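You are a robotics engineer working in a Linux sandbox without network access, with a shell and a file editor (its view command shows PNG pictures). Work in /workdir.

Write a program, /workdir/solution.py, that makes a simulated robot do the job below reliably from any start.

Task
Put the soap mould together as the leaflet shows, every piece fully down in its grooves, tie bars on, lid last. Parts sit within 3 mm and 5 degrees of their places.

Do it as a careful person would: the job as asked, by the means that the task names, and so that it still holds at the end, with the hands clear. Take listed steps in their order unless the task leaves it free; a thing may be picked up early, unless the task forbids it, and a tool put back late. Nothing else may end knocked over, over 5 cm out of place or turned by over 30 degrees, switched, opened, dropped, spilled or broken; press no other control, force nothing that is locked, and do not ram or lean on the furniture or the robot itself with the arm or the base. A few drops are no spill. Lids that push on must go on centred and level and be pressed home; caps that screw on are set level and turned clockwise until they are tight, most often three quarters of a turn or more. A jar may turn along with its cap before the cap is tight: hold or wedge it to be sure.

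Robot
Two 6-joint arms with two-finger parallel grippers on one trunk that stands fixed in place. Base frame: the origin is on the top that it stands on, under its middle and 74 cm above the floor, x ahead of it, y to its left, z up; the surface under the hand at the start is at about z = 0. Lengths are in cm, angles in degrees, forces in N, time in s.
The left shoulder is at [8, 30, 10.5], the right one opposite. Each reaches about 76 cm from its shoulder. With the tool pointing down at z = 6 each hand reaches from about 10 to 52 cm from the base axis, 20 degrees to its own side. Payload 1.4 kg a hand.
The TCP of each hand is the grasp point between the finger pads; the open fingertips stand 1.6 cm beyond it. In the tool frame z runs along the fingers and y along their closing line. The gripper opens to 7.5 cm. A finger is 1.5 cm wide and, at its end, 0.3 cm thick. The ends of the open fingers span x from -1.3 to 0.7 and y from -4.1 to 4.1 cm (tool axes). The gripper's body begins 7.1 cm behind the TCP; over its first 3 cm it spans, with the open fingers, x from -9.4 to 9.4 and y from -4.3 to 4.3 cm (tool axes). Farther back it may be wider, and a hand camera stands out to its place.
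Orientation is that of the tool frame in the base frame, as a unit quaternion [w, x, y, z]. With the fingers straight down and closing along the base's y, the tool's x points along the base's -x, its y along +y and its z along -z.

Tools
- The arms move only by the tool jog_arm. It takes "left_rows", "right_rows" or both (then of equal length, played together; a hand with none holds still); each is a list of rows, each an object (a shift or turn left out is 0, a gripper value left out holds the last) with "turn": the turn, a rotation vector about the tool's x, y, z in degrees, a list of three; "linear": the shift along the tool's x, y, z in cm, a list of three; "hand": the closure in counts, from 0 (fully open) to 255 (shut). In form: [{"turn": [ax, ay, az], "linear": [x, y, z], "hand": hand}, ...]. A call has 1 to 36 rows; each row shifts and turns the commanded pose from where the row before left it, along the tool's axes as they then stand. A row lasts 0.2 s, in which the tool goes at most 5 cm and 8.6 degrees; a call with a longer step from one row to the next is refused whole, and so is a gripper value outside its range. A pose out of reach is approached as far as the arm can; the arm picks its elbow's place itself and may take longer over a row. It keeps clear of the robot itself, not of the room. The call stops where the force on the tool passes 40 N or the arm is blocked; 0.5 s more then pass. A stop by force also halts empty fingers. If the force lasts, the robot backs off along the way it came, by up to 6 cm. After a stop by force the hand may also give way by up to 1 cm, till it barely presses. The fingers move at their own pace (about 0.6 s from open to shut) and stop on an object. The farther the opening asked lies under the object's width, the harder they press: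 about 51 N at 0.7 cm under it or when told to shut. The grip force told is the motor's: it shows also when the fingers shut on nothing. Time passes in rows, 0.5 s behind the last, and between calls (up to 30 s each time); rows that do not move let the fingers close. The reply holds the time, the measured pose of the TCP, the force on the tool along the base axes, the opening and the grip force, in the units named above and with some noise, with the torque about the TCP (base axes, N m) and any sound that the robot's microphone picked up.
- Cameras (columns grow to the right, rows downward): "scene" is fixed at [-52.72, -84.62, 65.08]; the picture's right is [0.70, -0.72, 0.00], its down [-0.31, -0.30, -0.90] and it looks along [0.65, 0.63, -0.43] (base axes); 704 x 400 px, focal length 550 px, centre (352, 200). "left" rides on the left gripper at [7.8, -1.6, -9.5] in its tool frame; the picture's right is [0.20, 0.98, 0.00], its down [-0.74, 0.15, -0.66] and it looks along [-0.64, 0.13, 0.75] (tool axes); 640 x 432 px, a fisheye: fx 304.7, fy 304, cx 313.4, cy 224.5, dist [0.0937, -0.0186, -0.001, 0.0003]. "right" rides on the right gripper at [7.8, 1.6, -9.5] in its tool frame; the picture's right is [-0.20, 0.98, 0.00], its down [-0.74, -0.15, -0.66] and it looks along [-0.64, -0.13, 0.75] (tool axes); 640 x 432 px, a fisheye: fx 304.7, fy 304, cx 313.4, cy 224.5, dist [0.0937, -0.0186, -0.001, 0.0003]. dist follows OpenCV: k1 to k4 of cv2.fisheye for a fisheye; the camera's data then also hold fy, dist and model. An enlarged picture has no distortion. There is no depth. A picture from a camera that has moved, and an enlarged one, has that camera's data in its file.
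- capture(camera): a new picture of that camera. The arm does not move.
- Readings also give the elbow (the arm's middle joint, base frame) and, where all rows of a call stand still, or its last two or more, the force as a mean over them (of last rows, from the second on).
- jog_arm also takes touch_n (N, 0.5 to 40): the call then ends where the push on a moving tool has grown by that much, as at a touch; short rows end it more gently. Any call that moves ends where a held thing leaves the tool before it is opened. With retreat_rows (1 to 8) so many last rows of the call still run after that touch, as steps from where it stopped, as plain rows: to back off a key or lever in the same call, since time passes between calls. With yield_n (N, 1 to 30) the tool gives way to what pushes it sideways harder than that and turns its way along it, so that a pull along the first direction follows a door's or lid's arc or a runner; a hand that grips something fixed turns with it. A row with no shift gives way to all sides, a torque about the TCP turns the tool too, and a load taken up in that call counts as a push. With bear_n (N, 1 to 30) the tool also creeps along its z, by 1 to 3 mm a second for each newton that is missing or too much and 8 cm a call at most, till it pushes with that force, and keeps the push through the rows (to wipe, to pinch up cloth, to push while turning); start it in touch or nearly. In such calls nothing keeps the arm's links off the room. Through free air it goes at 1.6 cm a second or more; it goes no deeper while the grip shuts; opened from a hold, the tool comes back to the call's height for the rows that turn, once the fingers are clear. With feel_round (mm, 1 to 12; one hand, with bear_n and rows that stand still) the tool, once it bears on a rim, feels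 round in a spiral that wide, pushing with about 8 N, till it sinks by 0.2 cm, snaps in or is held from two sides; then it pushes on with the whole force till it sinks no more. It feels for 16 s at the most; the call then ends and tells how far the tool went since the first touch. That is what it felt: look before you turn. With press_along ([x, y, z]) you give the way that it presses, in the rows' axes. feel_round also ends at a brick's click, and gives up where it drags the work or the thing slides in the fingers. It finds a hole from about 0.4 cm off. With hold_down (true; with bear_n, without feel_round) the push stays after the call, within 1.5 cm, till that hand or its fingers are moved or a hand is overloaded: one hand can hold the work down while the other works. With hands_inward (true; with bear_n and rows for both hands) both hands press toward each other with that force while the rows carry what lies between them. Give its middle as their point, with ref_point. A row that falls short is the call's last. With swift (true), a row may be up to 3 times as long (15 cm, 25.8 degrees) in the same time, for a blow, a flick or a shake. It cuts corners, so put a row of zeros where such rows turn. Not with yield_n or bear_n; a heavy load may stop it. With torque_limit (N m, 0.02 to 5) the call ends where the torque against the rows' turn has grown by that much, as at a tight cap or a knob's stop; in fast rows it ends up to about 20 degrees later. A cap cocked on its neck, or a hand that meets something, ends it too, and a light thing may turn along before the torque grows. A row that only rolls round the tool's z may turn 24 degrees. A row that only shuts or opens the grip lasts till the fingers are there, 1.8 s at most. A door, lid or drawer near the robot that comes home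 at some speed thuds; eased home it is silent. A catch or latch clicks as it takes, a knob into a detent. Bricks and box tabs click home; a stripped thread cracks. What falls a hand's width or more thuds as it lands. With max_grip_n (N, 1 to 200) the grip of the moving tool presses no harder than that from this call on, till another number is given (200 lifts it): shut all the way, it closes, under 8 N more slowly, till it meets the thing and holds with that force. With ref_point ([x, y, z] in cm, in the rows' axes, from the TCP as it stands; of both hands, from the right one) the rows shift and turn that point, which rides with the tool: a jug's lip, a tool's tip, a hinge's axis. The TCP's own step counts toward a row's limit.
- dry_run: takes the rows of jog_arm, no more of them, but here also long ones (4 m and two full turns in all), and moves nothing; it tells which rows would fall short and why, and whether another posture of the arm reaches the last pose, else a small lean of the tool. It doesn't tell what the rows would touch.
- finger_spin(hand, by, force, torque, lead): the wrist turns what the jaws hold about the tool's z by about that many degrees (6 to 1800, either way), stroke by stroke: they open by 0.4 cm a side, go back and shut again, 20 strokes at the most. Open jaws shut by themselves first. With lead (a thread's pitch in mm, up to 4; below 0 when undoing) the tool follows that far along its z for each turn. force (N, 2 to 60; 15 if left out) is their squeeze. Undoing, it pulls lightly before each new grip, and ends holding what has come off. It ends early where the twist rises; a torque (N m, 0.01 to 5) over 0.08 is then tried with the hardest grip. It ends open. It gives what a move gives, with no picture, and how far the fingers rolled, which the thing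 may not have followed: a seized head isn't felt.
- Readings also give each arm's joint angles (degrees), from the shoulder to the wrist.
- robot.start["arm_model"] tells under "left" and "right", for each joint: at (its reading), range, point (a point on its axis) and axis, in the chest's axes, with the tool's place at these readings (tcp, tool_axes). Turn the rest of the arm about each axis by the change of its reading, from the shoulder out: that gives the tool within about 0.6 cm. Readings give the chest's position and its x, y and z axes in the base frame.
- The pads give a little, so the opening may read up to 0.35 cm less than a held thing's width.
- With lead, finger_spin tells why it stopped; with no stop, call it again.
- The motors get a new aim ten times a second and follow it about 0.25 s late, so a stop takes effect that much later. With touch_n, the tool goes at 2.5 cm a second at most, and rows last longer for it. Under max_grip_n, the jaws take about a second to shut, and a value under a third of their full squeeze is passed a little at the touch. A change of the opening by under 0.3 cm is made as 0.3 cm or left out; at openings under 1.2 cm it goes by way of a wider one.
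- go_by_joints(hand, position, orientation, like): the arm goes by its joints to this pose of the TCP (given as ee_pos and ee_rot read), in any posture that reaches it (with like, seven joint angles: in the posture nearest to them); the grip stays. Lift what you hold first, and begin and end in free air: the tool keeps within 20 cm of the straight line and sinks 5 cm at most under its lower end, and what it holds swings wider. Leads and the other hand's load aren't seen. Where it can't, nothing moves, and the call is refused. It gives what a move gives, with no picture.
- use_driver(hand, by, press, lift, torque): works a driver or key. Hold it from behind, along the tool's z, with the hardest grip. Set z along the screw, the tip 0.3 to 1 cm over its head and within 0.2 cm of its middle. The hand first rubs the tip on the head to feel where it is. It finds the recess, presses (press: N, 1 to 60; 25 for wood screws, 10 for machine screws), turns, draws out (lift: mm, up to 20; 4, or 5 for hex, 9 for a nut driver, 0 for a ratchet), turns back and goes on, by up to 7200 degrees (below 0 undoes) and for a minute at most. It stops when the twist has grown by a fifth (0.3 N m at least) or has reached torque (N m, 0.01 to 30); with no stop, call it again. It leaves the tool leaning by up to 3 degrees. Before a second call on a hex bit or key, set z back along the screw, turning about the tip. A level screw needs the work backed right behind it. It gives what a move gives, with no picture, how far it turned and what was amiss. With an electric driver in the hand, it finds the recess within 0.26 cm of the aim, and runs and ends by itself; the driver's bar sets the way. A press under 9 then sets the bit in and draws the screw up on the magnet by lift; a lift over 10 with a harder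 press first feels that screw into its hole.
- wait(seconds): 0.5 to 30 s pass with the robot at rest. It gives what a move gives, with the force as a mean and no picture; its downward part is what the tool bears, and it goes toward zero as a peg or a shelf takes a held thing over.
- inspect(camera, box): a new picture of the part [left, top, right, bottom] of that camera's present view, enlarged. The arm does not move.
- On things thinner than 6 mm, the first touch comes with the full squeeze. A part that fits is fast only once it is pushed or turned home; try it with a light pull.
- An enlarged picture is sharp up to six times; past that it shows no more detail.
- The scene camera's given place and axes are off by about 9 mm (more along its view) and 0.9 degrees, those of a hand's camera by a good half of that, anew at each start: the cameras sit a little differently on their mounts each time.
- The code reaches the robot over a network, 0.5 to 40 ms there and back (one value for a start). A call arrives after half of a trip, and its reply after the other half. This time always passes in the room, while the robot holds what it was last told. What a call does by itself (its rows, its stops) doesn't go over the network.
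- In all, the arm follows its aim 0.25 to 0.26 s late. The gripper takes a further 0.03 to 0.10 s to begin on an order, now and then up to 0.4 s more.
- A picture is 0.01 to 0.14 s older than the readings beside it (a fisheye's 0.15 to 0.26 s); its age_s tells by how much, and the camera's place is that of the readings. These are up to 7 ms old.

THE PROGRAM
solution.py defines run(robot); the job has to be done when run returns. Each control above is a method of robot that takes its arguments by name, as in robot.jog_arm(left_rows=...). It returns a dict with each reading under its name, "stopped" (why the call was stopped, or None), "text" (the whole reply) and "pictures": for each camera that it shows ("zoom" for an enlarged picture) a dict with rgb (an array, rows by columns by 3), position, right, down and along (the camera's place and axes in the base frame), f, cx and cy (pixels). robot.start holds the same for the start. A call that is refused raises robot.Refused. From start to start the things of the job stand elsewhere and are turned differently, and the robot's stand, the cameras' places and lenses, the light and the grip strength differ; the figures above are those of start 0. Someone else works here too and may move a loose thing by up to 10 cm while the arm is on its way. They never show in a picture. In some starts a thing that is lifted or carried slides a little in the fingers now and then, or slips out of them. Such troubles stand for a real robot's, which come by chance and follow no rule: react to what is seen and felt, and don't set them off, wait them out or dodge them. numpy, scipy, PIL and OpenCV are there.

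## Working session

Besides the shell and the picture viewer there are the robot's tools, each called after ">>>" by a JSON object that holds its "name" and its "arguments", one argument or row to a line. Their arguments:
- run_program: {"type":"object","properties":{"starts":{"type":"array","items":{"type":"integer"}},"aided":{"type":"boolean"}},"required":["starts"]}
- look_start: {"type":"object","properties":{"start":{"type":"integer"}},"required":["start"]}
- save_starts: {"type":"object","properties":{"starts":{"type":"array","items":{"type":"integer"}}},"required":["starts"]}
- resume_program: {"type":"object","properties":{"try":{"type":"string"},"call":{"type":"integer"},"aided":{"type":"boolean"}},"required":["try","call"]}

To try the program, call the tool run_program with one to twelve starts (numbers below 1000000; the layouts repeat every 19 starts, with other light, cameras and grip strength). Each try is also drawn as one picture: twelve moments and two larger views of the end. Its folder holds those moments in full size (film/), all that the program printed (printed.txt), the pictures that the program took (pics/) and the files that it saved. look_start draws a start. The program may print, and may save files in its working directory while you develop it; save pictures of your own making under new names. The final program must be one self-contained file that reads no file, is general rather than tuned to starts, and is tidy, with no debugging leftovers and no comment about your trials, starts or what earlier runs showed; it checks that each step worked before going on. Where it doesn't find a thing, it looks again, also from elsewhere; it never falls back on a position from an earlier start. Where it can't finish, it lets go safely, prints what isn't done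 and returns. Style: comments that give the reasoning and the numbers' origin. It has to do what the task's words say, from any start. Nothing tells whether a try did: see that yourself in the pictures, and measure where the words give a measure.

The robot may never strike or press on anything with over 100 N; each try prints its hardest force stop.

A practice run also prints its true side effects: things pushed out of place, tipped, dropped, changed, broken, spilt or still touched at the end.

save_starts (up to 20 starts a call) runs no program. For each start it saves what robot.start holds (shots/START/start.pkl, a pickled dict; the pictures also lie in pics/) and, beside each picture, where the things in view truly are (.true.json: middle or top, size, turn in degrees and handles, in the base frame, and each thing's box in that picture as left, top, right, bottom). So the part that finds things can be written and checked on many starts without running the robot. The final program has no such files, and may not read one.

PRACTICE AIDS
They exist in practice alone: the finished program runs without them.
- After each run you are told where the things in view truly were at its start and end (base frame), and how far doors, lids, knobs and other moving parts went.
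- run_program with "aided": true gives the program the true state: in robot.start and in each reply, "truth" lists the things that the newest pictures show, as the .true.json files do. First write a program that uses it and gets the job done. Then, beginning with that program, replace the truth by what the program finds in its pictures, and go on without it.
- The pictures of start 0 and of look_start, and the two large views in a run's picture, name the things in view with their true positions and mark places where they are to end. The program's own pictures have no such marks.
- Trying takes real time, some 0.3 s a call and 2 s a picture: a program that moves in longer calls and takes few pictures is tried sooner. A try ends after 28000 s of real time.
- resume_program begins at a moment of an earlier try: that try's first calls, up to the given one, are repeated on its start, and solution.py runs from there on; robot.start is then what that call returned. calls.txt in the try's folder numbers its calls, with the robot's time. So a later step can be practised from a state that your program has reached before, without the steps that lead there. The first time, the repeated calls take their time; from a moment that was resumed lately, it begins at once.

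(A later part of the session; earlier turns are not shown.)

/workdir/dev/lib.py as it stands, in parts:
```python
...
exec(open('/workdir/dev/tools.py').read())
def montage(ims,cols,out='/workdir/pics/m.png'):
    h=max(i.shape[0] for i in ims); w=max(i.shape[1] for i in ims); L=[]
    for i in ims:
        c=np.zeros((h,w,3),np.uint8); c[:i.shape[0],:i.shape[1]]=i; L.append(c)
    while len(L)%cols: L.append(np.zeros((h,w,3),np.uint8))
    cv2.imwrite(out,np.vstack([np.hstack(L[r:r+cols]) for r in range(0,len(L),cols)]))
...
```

```bash
cd /workdir; ls runs/013_start22 | head -20; ls runs/013_start22 | wc -l; grep -n "=====" runs/013_start22/note.txt; sed -n '/===== side/,$p' runs/013_start22/note.txt | cut -c1-200 | head -190
```

```text
calls.txt
film
film.png
log.pkl
note.txt
o003.jpg
o005.jpg
o008.jpg
o010.jpg
o011.jpg
o013.jpg
o016.jpg
o018.jpg
o020.jpg
o025.jpg
o029.jpg
o031.jpg
o035.jpg
o039.jpg
o042.jpg
101
1:===== finding the parts 0
16:===== placing the base 13
18:===== side 13
58:===== side 52
98:===== clearing the left hand 98
100:===== end board 99
152:===== end board 177
===== side 13
     look 16 left 0.95 499 inn [-1.01 -0.22  0.17  0.74  0.26 -0.27] chi 4.4 
     look 18 left 0.93 636 inn [-0.06 -0.06 -0.05 -0.01  0.28 -0.  ] chi 4.2 
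     look 20 left 0.93 725 inn [ 0.03 -0.05  0.02 -0.03 -0.11  0.06] chi 3.4 
  approach 21 side True [ 0.07  0.08  0.12  0.06  0.34 -0.09] grasp [0.  0.  5.8] 0
  grip 22 (0,) 1.36 57.4
     inhand [-0.09  0.05  0.08  0.41  0.15  0.06] w 1.36
     look 25 left 0.97 382 inn [-0.02  0.   -0.02 -0.    0.02 -0.03] chi 1.1 
     inhand [ 0.01 -0.01 -0.   -0.06 -0.05  0.06] w 1.36
     look 29 left 0.94 766 inn [ 0.19 -0.01  0.36  0.21 -0.24 -0.33] chi 5.0 
  29 look (0.12 0.04) far [-0.85  0.28  4.73] near [-0.73  0.14  7.45] roll -0.1 F [ 1.2 -1.3 -0.7] tilt [-0.4  0.2]
  trial 1
  30 move far [-0.94  0.11  2.01] near [-0.85  0.09  4.49] roll 0.3 F [ 1.  -0.6 -1.3] tilt [-0.4  0.2]
     inhand [ 0.   -0.    0.   -0.   -0.01  0.03] w 1.36
     look 31 left 0.94 718 inn [-0.02  0.    0.03 -0.03  0.06 -0.12] chi 2.5 
  31 look (0.11 0.09) far [-0.92  0.21  2.01] near [-0.83  0.09  4.49] roll 0.2 F [ 1.  -0.6 -1.3] tilt [-0.4  0.2]
     inhand [ 0.   -0.   -0.   -0.01 -0.01  0.03] w 1.36
     look 35 left 0.94 719 inn [ 0.   -0.03 -0.01 -0.04 -0.02  0.09] chi 2.2 
  35 look (0.02 0.01) far [-0.81  0.06  2.1 ] near [-0.72  0.02  4.5 ] roll -0.2 F [-0.2 -0.7 -2.1] tilt [-0.3  0.2]
     inhand [-0.   -0.    0.   -0.01  0.    0.04] w 1.36
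     look 39 left 0.95 708 inn [-0.   -0.04  0.   -0.01 -0.03 -0.03] chi 1.9 
  39 look (0.03 0.02) far [-0.96  0.06  2.03] near [-0.86 -0.01  4.53] roll -0.1 F [-1.4  0.6 -2.3] tilt [-0.3  0.3]
     inhand [ 0.    0.   -0.   -0.01 -0.03 -0.  ] w 1.36
     look 42 left 0.95 716 inn [-0.   -0.01  0.    0.02 -0.02 -0.01] chi 1.5 
  42 look (-0.02 0.11) far [-0.86  0.01  2.16] near [-0.78  0.15  4.46] roll 0.3 F [-1.   0.  -2.7] tilt [-0.3  0.3]
  43 move far [-1.02 -0.05  0.13] near [-0.92  0.09  2.64] roll 0.1 F [ 0.  -0.4 -1.4] tilt [-0.3  0.3]
     inhand [ 0.   -0.   -0.   -0.01 -0.02  0.05] w 1.36
     look 44 left 0.96 639 inn [ 0.   -0.03 -0.05 -0.07  0.02 -0.03] chi 2.0 
  44 look (-0.05 0.09) far [-1.06 -0.03  0.1 ] near [-0.96  0.11  2.65] roll 0.2 F [ 0.  -0.4 -1.4] tilt [-0.3  0.3]
  45 move far [ 0.17 -0.03  0.15] near [0.17 0.01 0.08] roll 0.1 F [ 0.9 -0.8  1. ] tilt [-0.3  0.3]
     inhand [-0.01  0.    0.    0.01  0.08  0.05] w 1.36
     look 46 left 0.93 573 inn [ 0.01 -0.01 -0.01  0.07 -0.01 -0.06] chi 2.0 
  46 look (-0.03 0.01) far [ 0.11 -0.01  0.13] near [ 0.11 -0.03  0.07] roll 0.0 F [ 0.9 -0.8  1. ] tilt [-0.3  0.3]
  47 move far [ 0.1  -0.09  0.15] near [ 0.1  -0.03  0.03] roll -0.1 F [ 1.7 -2.6  3.6] tilt [-0.3  0.3]
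     inhand [ 0.02 -0.   -0.   -0.01 -0.17  0.06] w 1.36
     look 48 left 0.93 570 inn [ 0.    0.04  0.   -0.03 -0.02 -0.09] chi 4.3 
  48 look (-0.09 -0.03) far [ 0.07 -0.01  0.11] near [ 0.07 -0.04  0.08] roll -0.2 F [ 1.7 -2.6  3.6] tilt [-0.3  0.3]
  grip 50 (3.5600000000000005,) 3.56 0.0
     look 52 left 0.93 685 inn [ 0.02 -0.04  0.07  0.   -0.02 -0.09] chi 2.4 
  placed [('s', -0.05, -0.01, 0.07, -0.11, 0.08, 0.04)]
===== side 52
     look 55 left 0.95 343 inn [-0.01 -0.02 -0.03  0.04 -0.05  0.02] chi 2.5 
     look 57 left 0.93 393 inn [-0.04 -0.05 -0.02  0.12  0.06  0.04] chi 1.9 
     look 59 left 0.93 409 inn [-0.08 -0.04  0.01 -0.   -0.05  0.05] chi 3.1 
  approach 61 side True [ 0.02 -0.04  0.03  0.1   0.04 -0.26] grasp [0.  0.  5.8] 180
  grip 62 (0,) 1.36 57.6
     inhand [ 0.04  0.    0.   -0.06 -0.01 -0.14] w 1.36
     look 65 left 0.91 319 inn [ 0.04  0.1   0.02  0.08  0.   -0.03] chi 1.7 
     inhand [ 0.03 -0.    0.01  0.06 -0.15 -0.03] w 1.36
     look 69 left 0.89 856 inn [ 0.06 -0.07  0.21 -0.15  0.11 -0.31] chi 4.2 
  69 look (-0.03 -0.01) far [-0.81  0.08  5.16] near [-0.72 -0.    7.57] roll -0.3 F [ 1.1 -1.2 -1. ] tilt [-0.1  0.1]
  trial 1
  70 move far [-1.01 -0.06  2.08] near [-0.92 -0.01  4.52] roll -0.1 F [ 0.7  0.  -0.7] tilt [-0.1  0.1]
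     inhand [ 0.01  0.    0.    0.02 -0.04 -0.01] w 1.36
     look 71 left 0.92 694 inn [ 0.01  0.02  0.03  0.04 -0.01 -0.01] chi 1.6 ['base']
  71 look (-0.06 -0.01) far [-1.01 -0.04  2.07] near [-0.91  0.02  4.52] roll -0.1 F [ 0.7  0.  -0.7] tilt [-0.  0.]
     inhand [-0.    0.   -0.    0.01  0.04  0.04] w 1.36
     look 75 left 0.89 776 inn [-0.02 -0.01  0.01  0.05  0.03  0.05] chi 1.8 
  75 look (-0.01 -0.03) far [-0.82  0.04  2.15] near [-0.74 -0.03  4.41] roll 0.1 F [ 0.9 -0.3 -1.9] tilt [-0.  0.]
     inhand [-0.   -0.    0.   -0.03  0.01  0.03] w 1.36
     look 77 left 0.89 767 inn [-0.02 -0.01  0.01 -0.03 -0.01  0.  ] chi 1.9 
  77 look (0.03 0.05) far [-0.92  0.04  2.  ] near [-0.82  0.    4.49] roll -0.1 F [-2.1  0.  -2.4] tilt [0. 0.]
     inhand [ 0.01 -0.01  0.   -0.03 -0.04 -0.01] w 1.36
     look 84 left 0.92 691 inn [ 0.03  0.01  0.02  0.02  0.07 -0.06] chi 2.2 ['base']
  84 look (-0.16 0.04) far [-0.79 -0.11  2.02] near [-0.7   0.07  4.34] roll 0.1 F [-0.7  1.1 -1.2] tilt [0.  0.1]
  89 move far [-0.83 -0.03  0.14] near [-0.74  0.01  2.61] roll 0.0 F [-1.2 -0.1  0.4] tilt [0.  0.1]
     inhand [-0.01  0.01 -0.01  0.08  0.05  0.03] w 1.36
     look 90 left 0.91 617 inn [-0.02  0.04  0.03  0.04  0.03 -0.1 ] chi 1.8 ['base']
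  90 look (-0.03 0.01) far [-0.85  0.03  0.07] near [-0.75  0.01  2.62] roll 0.0 F [-1.2 -0.1  0.4] tilt [0. 0.]
  91 move far [0.11 0.06 0.15] near [0.11 0.1  0.14] roll 0.4 F [ 0.1 -0.1  1.8] tilt [0. 0.]
     inhand [ 0.03  0.04  0.01  0.32 -0.17 -0.01] w 1.36
     look 92 left 0.94 530 inn [-0.03 -0.03  0.03  0.08 -0.04  0.09] chi 2.3 ['base']
  92 look (0.06 0.10) far [0.09 0.06 0.12] near [0.09 0.12 0.1 ] roll 0.8 F [ 0.1 -0.1  1.8] tilt [-0.  -0.3]
  93 move far [0.04 0.06 0.06] near [ 0.04  0.06 -0.02] roll 0.2 F [ 0.4 -0.6  2.5] tilt [-0.  -0.3]
     inhand [0.   0.01 0.   0.01 0.02 0.02] w 1.36
     look 94 left 0.95 532 inn [-0.01  0.01 -0.03 -0.03 -0.02  0.11] chi 3.3 ['base']
  94 look (0.06 0.06) far [0.03 0.09 0.11] near [0.03 0.11 0.02] roll 0.4 F [ 0.4 -0.6  2.5] tilt [ 0.  -0.3]
  grip 96 (3.5600000000000005,) 3.56 0.0
     look 98 left 0.85 848 inn [ 0.02  0.01  0.02 -0.08  0.04 -0.16] chi 2.4 
  placed [('s', -0.0, 0.03, 0.05, 0.1, -0.05, 0.13)]
===== clearing the left hand 98
  placed [('s', -0.0, 0.03, 0.05, 0.1, -0.05, 0.13)]
===== end board 99
     look 102 right 0.82 703 inn [ 0.07 -0.33  0.1   0.1   0.21  0.53] chi 6.2 
     look 104 right 0.83 661 inn [-0.1   0.04  0.1   0.09  0.28  0.08] chi 4.7 ['divider']
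     look 106 right 0.83 553 inn [ 0.06  0.14 -0.04  0.04  0.05  0.14] chi 4.9 
  approach 106 end board True [-0.14 -0.08 -0.23 -0.14  0.01 -0.06] grasp [0. 0. 5.] 180
  grip 107 (0,) 0.91 58.0
     inhand [ 0.34 -0.01 -0.02  0.83 -0.47 -0.14] w 0.91
     look 110 right 0.83 693 inn [-0.03 -0.3   0.09  0.02  0.21  0.26] chi 5.8 ['divider']
     inhand [-0.8   0.04  0.2  -1.28  0.91 -0.65] w 0.91
     look 113 right 0.86 723 inn [ 0.17 -0.49 -0.49  0.46  0.08 -0.77] chi 6.6 
  113 look (-0.15 -0.18) far [-1.47  0.11  8.47] near [-1.46  0.11  8.73] roll -1.9 F [ 0.9 -1.3 -1.3] tilt [0.1 0.2]
  trial 1
  114 move far [-0.09 -0.18  6.27] near [ 0.06 -0.18  7.96] roll -0.1 F [-0.4 -3.7 -1.9] tilt [0.1 0.2]
     inhand [0. 0. 0. 0. 0. 0.] w 0.91
     look 117 right 0.88 930 inn [-0.01  0.01 -0.03 -0.27  0.07 -0.04] chi 3.7 ['end board']
  117 look (-0.18 -0.18) far [-0.18 -0.17  6.32] near [-0.03 -0.16  7.97] roll -0.0 F [-0.4 -3.7 -1.9] tilt [0.2 0.6]
     inhand [0. 0. 0. 0. 0. 0.] w 0.91
     look 124 right 0.90 953 inn [ 0.03 -0.04  0.02  0.24 -0.15 -0.11] chi 6.5 ['end board']
  124 look (0.01 0.00) far [-0.42 -0.03  6.18] near [-0.26 -0.05  7.94] roll -0.0 F [0.3 1.9 0.1] tilt [0.9 0. ]
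     inhand [0. 0. 0. 0. 0. 0.] w 0.91
     look 133 right 0.91 934 inn [ 0.05 -0.04 -0.01  0.02 -0.05  0.05] chi 2.6 ['end board']
  133 look (-0.03 -0.07) far [-0.28 -0.01  6.26] near [-0.13 -0.04  7.96] roll -0.3 F [1.5 1.4 0.5] tilt [1.2 0. ]
  134 move far [-0.36 -0.09  4.41] near [-0.19 -0.06  6.21] roll -0.5 F [0.7 2.3 0.3] tilt [1.2 0. ]
     inhand [0. 0. 0. 0. 0. 0.] w 0.91
     look 135 right 0.94 630 inn [-0.   -0.07 -0.05 -0.05 -0.04 -0.06] chi 2.8 ['end board']
  135 look (-0.09 -0.06) far [-0.58 -0.05  4.38] near [-0.4  -0.06  6.19] roll -0.3 F [0.7 2.3 0.3] tilt [ 1.2 -1.7]
  trial 1
  136 move far [-0.18 -0.2   4.61] near [-0.01 -0.13  6.37] roll -0.1 F [-1.8 -3.5 -1.3] tilt [ 1.2 -1.7]
     inhand [0. 0. 0. 0. 0. 0.] w 0.91
     look 138 right 0.94 809 inn [ 0.05  0.02 -0.11 -0.06  0.07  0.02] chi 5.5 ['end board']
  138 look (-0.20 -0.13) far [-0.4  -0.09  4.65] near [-0.23 -0.06  6.41] roll 0.1 F [-1.8 -3.5 -1.3] tilt [ 1.6 -3.9]
     inhand [0. 0. 0. 0. 0. 0.] w 0.91
     look 146 right 0.94 806 inn [ 0.02  0.02  0.    0.29  0.09 -0.1 ] chi 4.7 ['end board']
  146 look (-0.14 -0.05) far [-0.38 -0.09  4.63] near [-0.21 -0.04  6.43] roll 0.1 F [-1.1  0.1  2.9] tilt [ 1.8 -4.5]
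     inhand [0. 0. 0. 0. 0. 0.] w 0.91
     look 154 right 0.93 790 inn [-0.   -0.02 -0.02  0.1  -0.01 -0.17] chi 3.1 ['end board']
  154 look (-0.01 0.01) far [-0.36 -0.07  4.57] near [-0.19 -0.08  6.37] roll 0.2 F [-2.1 -1.9  2.8] tilt [ 1.8 -5.2]
     inhand [0. 0. 0. 0. 0. 0.] w 0.91
     look 162 right 0.94 799 inn [-0.01  0.    0.04 -0.23  0.    0.14] chi 4.6 ['end board']
  162 look (-0.13 -0.09) far [-0.42 -0.07  4.66] near [-0.25 -0.09  6.48] roll 0.4 F [-0.3 -3.2 -1.8] tilt [ 1.9 -4.1]
  169 move far [-0.41 -0.1   3.5 ] near [-0.32 -0.07  4.8 ] roll -0.2 F [1.2 1.7 1. ] tilt [ 1.9 -4.1]
     inhand [0. 0. 0. 0. 0. 0.] w 0.91
     look 170 right 0.94 652 inn [ 0.02 -0.04  0.01  0.01 -0.08  0.01] chi 1.8 ['end board']
  170 look (-0.10 -0.07) far [-0.48 -0.07  3.46] near [-0.39 -0.04  4.76] roll -0.1 F [1.2 1.7 1. ] tilt [ 1.6 -3.8]
  171 move far [-0.3  -0.06  3.18] near [-0.3  -0.05  3.46] roll -0.1 F [-0.1  1.6 -0.2] tilt [ 1.6 -3.8]
  172 move far [-0.49 -0.07 -0.06] near [-0.49 -0.08  0.11] roll -0.2 F [-1.1 -2.8  2.4] tilt [ 1.6 -3.8]
     inhand [0. 0. 0. 0. 0. 0.] w 0.91
     look 173 right 0.81 419 inn [ 0.04  0.08 -0.   -0.04  0.12  0.04] chi 3.7 ['end board']
  173 look (-0.07 -0.08) far [-0.56  0.04  0.02] near [-0.56 -0.    0.17] roll -0.1 F [-1.1 -2.8  2.4] tilt [ 0.5 -4.1]
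  grip 175 (2.71,) 2.7 0.1
     look 177 right 0.89 728 inn [ 0.04 -0.18 -0.38 -0.13 -0.01 -0.14] chi 5.5 
  placed [('e', -0.08, 0.02, 0.09, -0.11, -0.73, 0.26)]
===== end board 177
     look 180 right 0.79 579 inn [ 0.04 -0.02 -0.23 -0.13  0.19 -0.07] chi 5.3 
     look 182 right 0.76 525 inn [-0.05  0.01 -0.01  0.01  0.18  0.09] chi 2.3 
     look 184 right 0.75 464 inn [ 0.04  0.01 -0.01  0.01  0.1   0.13] chi 2.2 
  approach 185 end board True [ 0.05  0.03  0.07  0.43 -0.08 -0.11] grasp [0. 0. 5.] 180
  grip 186 (0,) 0.91 58.3
     inhand [ 0.31 -0.   -0.1   0.43 -0.56 -0.  ] w 0.91
     look 189 right 0.79 596 inn [-0.08 -0.1   0.05 -0.03  0.13  0.  ] chi 2.3 
     inhand [-0.01  0.01 -0.    0.14  0.01 -0.16] w 0.91
     look 192 right 0.90 618 inn [-0.1   0.08 -0.07 -0.04  0.01 -0.22] chi 3.1 
  192 look (0.05 0.03) far [0.23 0.06 8.89] near [0.23 0.05 8.95] roll 0.4 F [2.2 0.4 0. ] tilt [0.1 0.5]
  trial 1
  193 move far [-0.21 -0.2   6.53] near [-0.07 -0.19  8.17] roll -0.2 F [-2.6 -1.4 -0.9] tilt [0.1 0.5]
     inhand [0. 0. 0. 0. 0. 0.] w 0.91
     look 196 right 0.81 1157 inn [-0.19 -0.07  0.02 -0.02  0.15  0.11] chi 4.3 
  196 look (-0.20 -0.19) far [-1.01 -0.23  6.68] near [-0.83 -0.17  8.54] roll -1.3 F [-2.6 -1.4 -0.9] tilt [-0.   0.7]
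     inhand [0. 0. 0. 0. 0. 0.] w 0.91
     look 203 right 0.91 846 inn [-0.04 -0.03  0.01  0.01  0.14 -0.13] chi 3.3 ['end board']
  203 look (0.00 -0.01) far [-0.47  0.07  6.27] near [-0.32  0.01  7.99] roll 0.4 F [ 0.   0.1 -1. ] tilt [-0.   0.8]
     inhand [0. 0. 0. 0. 0. 0.] w 0.91
     look 212 right 0.92 849 inn [-0.17  0.01 -0.   -0.02 -0.08  0.07] chi 4.0 ['end board']
  212 look (0.12 0.14) far [-0.57 -0.    6.38] near [-0.42  0.01  8.09] roll 0.3 F [2.1 0.7 0.2] tilt [0.  0.8]
     inhand [0. 0. 0. 0. 0. 0.] w 0.91
     look 219 right 0.81 792 inn [-0.    0.01 -0.01  0.04 -0.1  -0.02] chi 2.2 
  219 look (0.01 -0.00) far [-1.55  0.01  6.8 ] near [-1.35  0.19  8.74] roll -1.6 F [-0.2 -0.9 -1.2] tilt [0.1 0.6]
  225 move far [ 0.47 -0.09  6.11] near [ 0.56 -0.07  7.41] roll -0.5 F [3.  1.2 3.8] tilt [0.1 0.6]
     inhand [ 1.61  0.01  0.51  0.46 -9.32  1.6 ] w 0.91
     look 226 right 0.88 648 inn [-0.02  0.01  0.01 -0.18  0.13 -0.03] chi 4.9 
  226 look (-0.09 -0.07) far [1.98 0.2  7.23] near [ 1.99 -0.13  6.95] roll 0.2 F [3.  1.2 3.8] tilt [ 0.2 -3.5]
  trial 2
  227 move far [ 0.48 -0.01  7.35] near [ 0.57 -0.    8.62] roll -0.2 F [-3.2 -1.7 -1. ] tilt [ 0.2 -3.5]
     inhand [0. 0. 0. 0. 0. 0.] w 0.91
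     look 230 right 0.89 795 inn [-0.08 -0.05 -0.05 -0.    0.14  0.03] chi 5.0 ['end board']
  230 look (-0.01 -0.00) far [0.7  0.03 7.33] near [0.78 0.02 8.62] roll 0.0 F [-3.2 -1.7 -1. ] tilt [0.2 1. ]
     inhand [0. 0. 0. 0. 0. 0.] w 0.91
     look 238 right 0.89 923 inn [-0.09 -0.04  0.03  0.08 -0.06  0.  ] chi 2.7 ['end board']
  238 look (0.06 0.09) far [-0.31  0.04  6.59] near [-0.17  0.07  8.23] roll -0.2 F [ 1.3  0.5 -0.7] tilt [0.5 0.7]
     inhand [0. 0. 0. 0. 0. 0.] w 0.91
     look 243 right 0.90 897 inn [ 0.01  0.05 -0.01 -0.05  0.09 -0.08] chi 3.7 ['end board']
  243 look (0.08 0.10) far [-0.2   0.08  6.57] near [-0.06  0.1   8.2 ] roll -0.0 F [-0.3  0.1 -0.3] tilt [0.7 0.6]
  244 move far [-0.39  0.1   4.68] near [-0.23  0.13  6.42] roll 0.3 F [2.2 3.1 0.5] tilt [0.7 0.6]
     inhand [0. 0. 0. 0. 0. 0.] w 0.91
     look 245 right 0.87 684 inn [ 0.04  0.01  0.04  0.09 -0.   -0.09] chi 2.5 ['end board']
  245 look (0.10 0.13) far [-0.44  0.14  4.66] near [-0.28  0.15  6.4 ] roll 0.5 F [2.2 3.1 0.5] tilt [0.7 0.2]
  trial 1
  246 move far [0.01 0.14 4.97] near [0.15 0.08 6.62] roll 0.0 F [-1.7 -1.3 -1. ] tilt [0.7 0.2]
     inhand [0. 0. 0. 0. 0. 0.] w 0.91
     look 248 right 0.89 864 inn [-0.07 -0.01 -0.03 -0.05 -0.14  0.22] chi 6.5 ['end board']
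  248 look (0.14 0.08) far [-0.23  0.09  4.98] near [-0.09 -0.    6.63] roll 0.2 F [-1.7 -1.3 -1. ] tilt [ 0.4 -1.9]
     inhand [0. 0. 0. 0. 0. 0.] w 0.91
     look 254 right 0.90 845 inn [-0.05 -0.02 -0.02  0.08 -0.08 -0.17] chi 4.5 ['end board']
  254 look (0.10 0.00) far [-0.19  0.09  4.83] near [-0.04 -0.03  6.55] roll -0.0 F [-3.6 -2.6 -1.4] tilt [ 0.7 -3.8]
     inhand [0. 0. 0. 0. 0. 0.] w 0.91
     look 262 right 0.90 857 inn [-0.05  0.   -0.   -0.02 -0.06 -0.04] chi 2.2 ['end board']
  262 look (0.13 0.02) far [-0.26  0.11  4.7 ] near [-0.09 -0.02  6.51] roll 0.1 F [-1.5 -2.5 -2.3] tilt [ 0.8 -3.6]
     inhand [0. 0. 0. 0. 0. 0.] w 0.91
```

View /workdir/runs/013_start22/film.png

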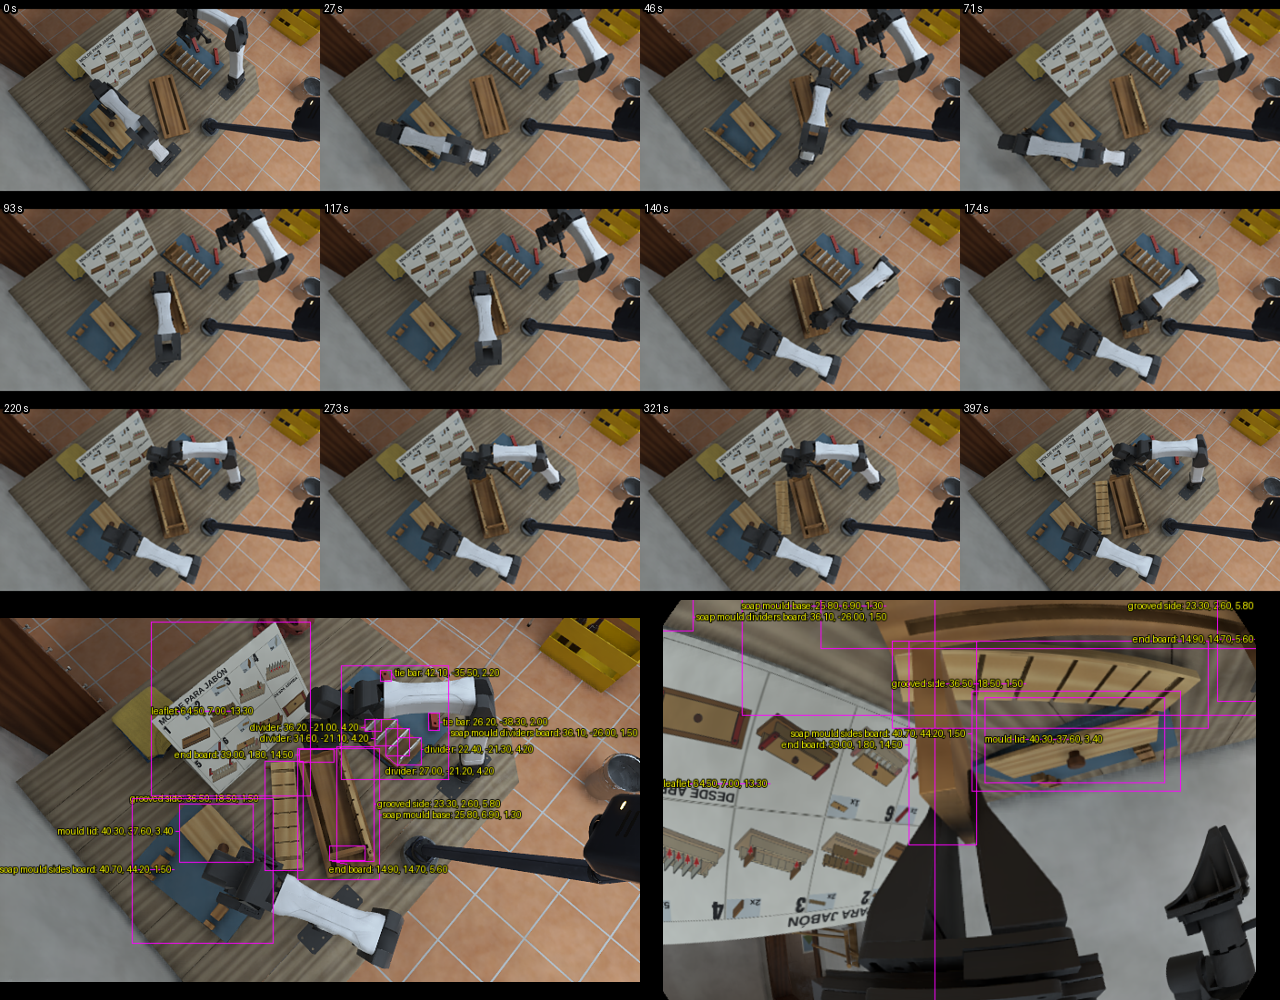

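```bash
cd /workdir; cat > dev/mo.py <<'E'
import sys,cv2,numpy as np
run=sys.argv[1]; cols=int(sys.argv[2]); sc=float(sys.argv[3])
ims=[]
for n in sys.argv[4:]:
    im=cv2.imread(f'/workdir/runs/{run}/o{int(n):03d}.jpg'); im=cv2.resize(im,None,fx=sc,fy=sc,interpolation=cv2.INTER_AREA); cv2.putText(im,n,(5,25),0,.8,(255,255,255),2); ims.append(im)
h=max(i.shape[0] for i in ims); w=max(i.shape[1] for i in ims); L=[]
for i in ims:
    c=np.zeros((h,w,3),np.uint8); c[:i.shape[0],:i.shape[1]]=i; L.append(c)
while len(L)%cols: L.append(np.zeros((h,w,3),np.uint8))
cv2.imwrite('/workdir/pics/m.png',np.vstack([np.hstack(L[r:r+cols]) for r in range(0,len(L),cols)]))
E
python3 dev/mo.py 013_start22 2 1 110 113 189 192; sed -n '191,$p' <(sed -n '/===== side/,$p' runs/013_start22/note.txt) | grep -v inhand | cut -c1-170 | head -60
```

```text
     look 269 right 0.90 844 inn [-0.04  0.02 -0.03  0.17 -0.04 -0.08] chi 3.5 ['end board']
  269 look (0.08 -0.00) far [-0.21  0.12  4.75] near [-0.05  0.01  6.5 ] roll 0.2 F [1.4 0.9 1.5] tilt [ 0.8 -4.1]
  276 move far [-0.44  0.02  3.85] near [-0.36 -0.02  5.08] roll -0.1 F [0.3 1.4 0.9] tilt [ 0.8 -4.1]
     look 277 right 0.88 702 inn [ 0.08  0.01  0.03 -0.1   0.21 -0.1 ] chi 4.2 ['end board']
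  277 look (0.02 -0.02) far [-0.35  0.13  3.88] near [-0.28  0.06  5.08] roll 0.1 F [0.3 1.4 0.9] tilt [ 0.8 -3.8]
  278 move far [-0.3   0.09  3.76] near [-0.29  0.1   3.93] roll -0.2 F [1.8 2.  0.4] tilt [ 0.8 -3.8]
  279 move far [-0.06  0.19  1.71] near [-0.06  0.13  1.53] roll -0.4 F [-3.2 -2.   7.5] tilt [ 0.8 -3.8]
     look 280 right 0.95 532 inn [-0.01  0.06 -0.07 -0.04  0.06 -0.08] chi 3.5 ['end board']
  280 look (0.19 0.13) far [-0.18  0.17  1.87] near [-0.18  0.07  1.68] roll -0.4 F [-3.2 -2.   7.5] tilt [ 0.2 -5. ]
  281 move far [-0.27  0.1   1.99] near [-0.27  0.01  1.9 ] roll -0.4 F [-4.5 -2.  -3.3] tilt [ 0.2 -5. ]
  282 move far [-0.24  0.2   1.83] near [-0.24  0.09  1.81] roll -0.5 F [-4.4 -4.5  6.3] tilt [ 0.2 -5. ]
     look 283 right 0.89 591 inn [-0.01  0.04  0.02 -0.06 -0.09  0.13] chi 3.8 ['end board']
  283 look (0.20 0.09) far [-0.25  0.2   1.84] near [-0.25  0.08  1.81] roll -0.3 F [-4.4 -4.5  6.3] tilt [ 0.1 -4.8]
  284 move far [-0.39  0.12  2.05] near [-0.39  0.03  2.09] roll -0.4 F [-1.6 -3.2 -2.4] tilt [ 0.1 -4.8]
  285 move far [-0.3   0.13  1.3 ] near [-0.3   0.04  1.14] roll -0.4 F [-1.7 -1.3  8.5] tilt [ 0.1 -4.8]
     look 286 right 0.93 510 inn [ 0.03 -0.    0.02  0.03  0.05 -0.22] chi 3.9 ['end board']
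  286 look (0.13 0.04) far [-0.29  0.19  1.29] near [-0.29  0.08  1.14] roll -0.4 F [-1.7 -1.3  8.5] tilt [-0.4 -4. ]
  287 move far [-0.27  0.11  1.4 ] near [-0.27  0.01  1.26] roll -0.6 F [-2.3 -0.9 -2.9] tilt [-0.4 -4. ]
     look 290 right 0.88 180 inn [-0.08 -0.13 -0.   -0.02 -0.01 -0.09] chi 2.8 ['stand', 'lid', 'side', 'end board']
  290 look (-0.25 -0.23) far [-0.57 -0.3   8.27] near [-0.57 -0.28  8.52] roll -0.4 F [-1.1 -0.7 -2.8] tilt [-0.2 -4. ]
  trial 1
  291 move far [-0.28 -0.46  6.66] near [-0.14 -0.33  8.29] roll -0.9 F [-2.3 -2.3 -1.3] tilt [-0.2 -4. ]
     look 294 right 0.85 580 inn [-0.15 -0.02 -0.03 -0.18 -0.12  0.06] chi 4.4 ['side', 'end board']
  294 look (-0.46 -0.33) far [-0.3  -0.59  6.63] near [-0.16 -0.42  8.25] roll -0.9 F [-2.3 -2.3 -1.3] tilt [ 0.4 -4. ]
     look 300 right 0.86 612 inn [0.03 0.03 0.07 0.14 0.39 0.04] chi 6.1 ['side', 'end board']
  300 look (-0.00 0.01) far [-0.37  0.15  6.22] near [-0.21  0.13  7.95] roll 0.3 F [1.1 1.5 0.1] tilt [ 0.6 -4. ]
     look 309 right 0.87 545 inn [-0.12 -0.07  0.02 -0.04 -0.2   0.09] chi 4.5 ['side', 'end board']
  309 look (-0.02 -0.02) far [-0.02 -0.14  6.67] near [ 0.1  -0.13  8.19] roll -0.2 F [2.4 2.2 0.1] tilt [ 0.9 -4. ]
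     look 315 right 0.86 568 inn [ 0.01  0.04  0.   -0.    0.18 -0.12] chi 3.3 ['side', 'end board']
  315 look (-0.02 -0.04) far [-0.26  0.09  6.54] near [-0.11  0.04  8.2 ] roll 0.3 F [0.9 1.7 0.1] tilt [ 1.1 -4. ]
  321 move far [-0.21  0.01  4.84] near [-0.06  0.03  6.53] roll 0.1 F [1.9 1.5 0.9] tilt [ 1.1 -4. ]
     look 322 right 0.84 455 inn [-0.01  0.03 -0.    0.05 -0.04 -0.04] chi 1.4 ['side', 'end board']
  322 look (0.01 0.03) far [-0.26  0.05  4.85] near [-0.11  0.03  6.55] roll 0.3 F [1.9 1.5 0.9] tilt [ 1.2 -4. ]
  trial 1
  323 move far [ 0.24 -0.05  5.18] near [ 0.37 -0.09  6.75] roll -0.3 F [-2.2 -1.6 -1.2] tilt [ 1.2 -4. ]
     look 325 right 0.87 560 inn [-0.08 -0.   -0.03 -0.05 -0.06  0.11] chi 4.0 ['side', 'end board']
  325 look (-0.05 -0.09) far [ 0.2  -0.11  5.18] near [ 0.33 -0.14  6.75] roll -0.2 F [-2.2 -1.6 -1.2] tilt [ 1.2 -4. ]
     look 333 right 0.85 570 inn [-0.    0.02  0.02  0.07  0.14 -0.1 ] chi 2.1 ['side', 'end board']
  333 look (-0.00 -0.04) far [0.12 0.07 4.52] near [ 0.27 -0.    6.22] roll 0.4 F [1.9 1.  0.7] tilt [ 1.1 -4. ]
  334 move far [0.24 0.07 3.81] near [0.3  0.04 4.85] roll 0.3 F [2.3 2.4 1. ] tilt [ 1.1 -4. ]
     look 335 right 0.84 438 inn [ 0.02 -0.03 -0.01 -0.   -0.03 -0.05] chi 1.3 ['side', 'end board']
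  335 look (0.07 0.04) far [0.19 0.06 3.78] near [0.24 0.01 4.83] roll 0.4 F [2.3 2.4 1. ] tilt [ 1. -4.]
  336 move far [0.16 0.04 3.6 ] near [0.16 0.1  3.66] roll 0.3 F [0.6 1.2 0.6] tilt [ 1. -4.]
  337 move far [ 0.69 -0.2   1.1 ] near [ 0.7  -0.17  0.82] roll -0.5 F [-1.5 -1.3  5.5] tilt [ 1. -4.]
     look 338 right 0.69 318 inn [-0.    0.11 -0.03 -0.18  0.03 -0.07] chi 3.6 ['side', 'end board']
  338 look (-0.20 -0.17) far [ 0.7  -0.18  1.23] near [ 0.7  -0.18  0.92] roll -0.4 F [-1.5 -1.3  5.5] tilt [ 0.8 -4. ]
  339 move far [ 0.86 -0.22  1.8 ] near [ 0.87 -0.2   1.48] roll -0.4 F [-1.8 -1.4 -1.4] tilt [ 0.8 -4. ]
  340 move far [ 0.77 -0.2   1.28] near [ 0.77 -0.2   1.08] roll -0.9 F [ 1.2 -0.9  6.5] tilt [ 0.8 -4. ]
     look 341 right 0.72 344 inn [-0.02 -0.02  0.06  0.   -0.23  0.08] chi 5.1 ['side', 'end board']
  341 look (-0.20 -0.20) far [ 0.71 -0.34  1.21] near [ 0.71 -0.32  1.02] roll -0.7 F [ 1.2 -0.9  6.5] tilt [ 0.6 -4. ]
  342 move far [ 0.68 -0.36  1.51] near [ 0.68 -0.32  1.35] roll -0.7 F [-1.5 -1.4 -1.5] tilt [ 0.6 -4. ]
  343 move far [ 0.7  -0.36  1.26] near [ 0.71 -0.33  0.81] roll -0.9 F [2.5 2.  3.8] tilt [ 0.6 -4. ]
     look 344 right 0.88 291 inn [ 0.02  0.01  0.    0.17  0.12 -0.13] chi 4.5 ['side', 'end board']
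  344 look (-0.36 -0.33) far [-1.68 -0.54 -0.26] near [-1.51  0.31  1.34] roll 0.5 F [2.5 2.  3.8] tilt [-0.2 -4. ]
  345 move far [-1.41 -0.65  0.59] near [-1.24  0.21  2.16] roll 0.4 F [-1.9 -0.4 -0.4] tilt [-0.2 -4. ]
     look 348 right 0.81 363 inn [ 0.01 -0.06 -0.04  0.11  0.08 -0.  ] chi 1.8 ['side']
  348 look (-0.03 0.06) far [0.21 0.31 9.5 ] near [0.22 0.1  9.01] roll 0.7 F [0.9 1.2 0.6] tilt [-0.2 -4. ]
  trial 1
  349 move far [-0.08  0.08  6.64] near [0.05 0.08 8.21] roll 0.3 F [-1.4 -1.8 -0.4] tilt [-0.2 -4. ]
     look 351 right 0.77 421 inn [-0.07 -0.02 -0.02 -0.1  -0.12  0.08] chi 2.6 ['side']
```

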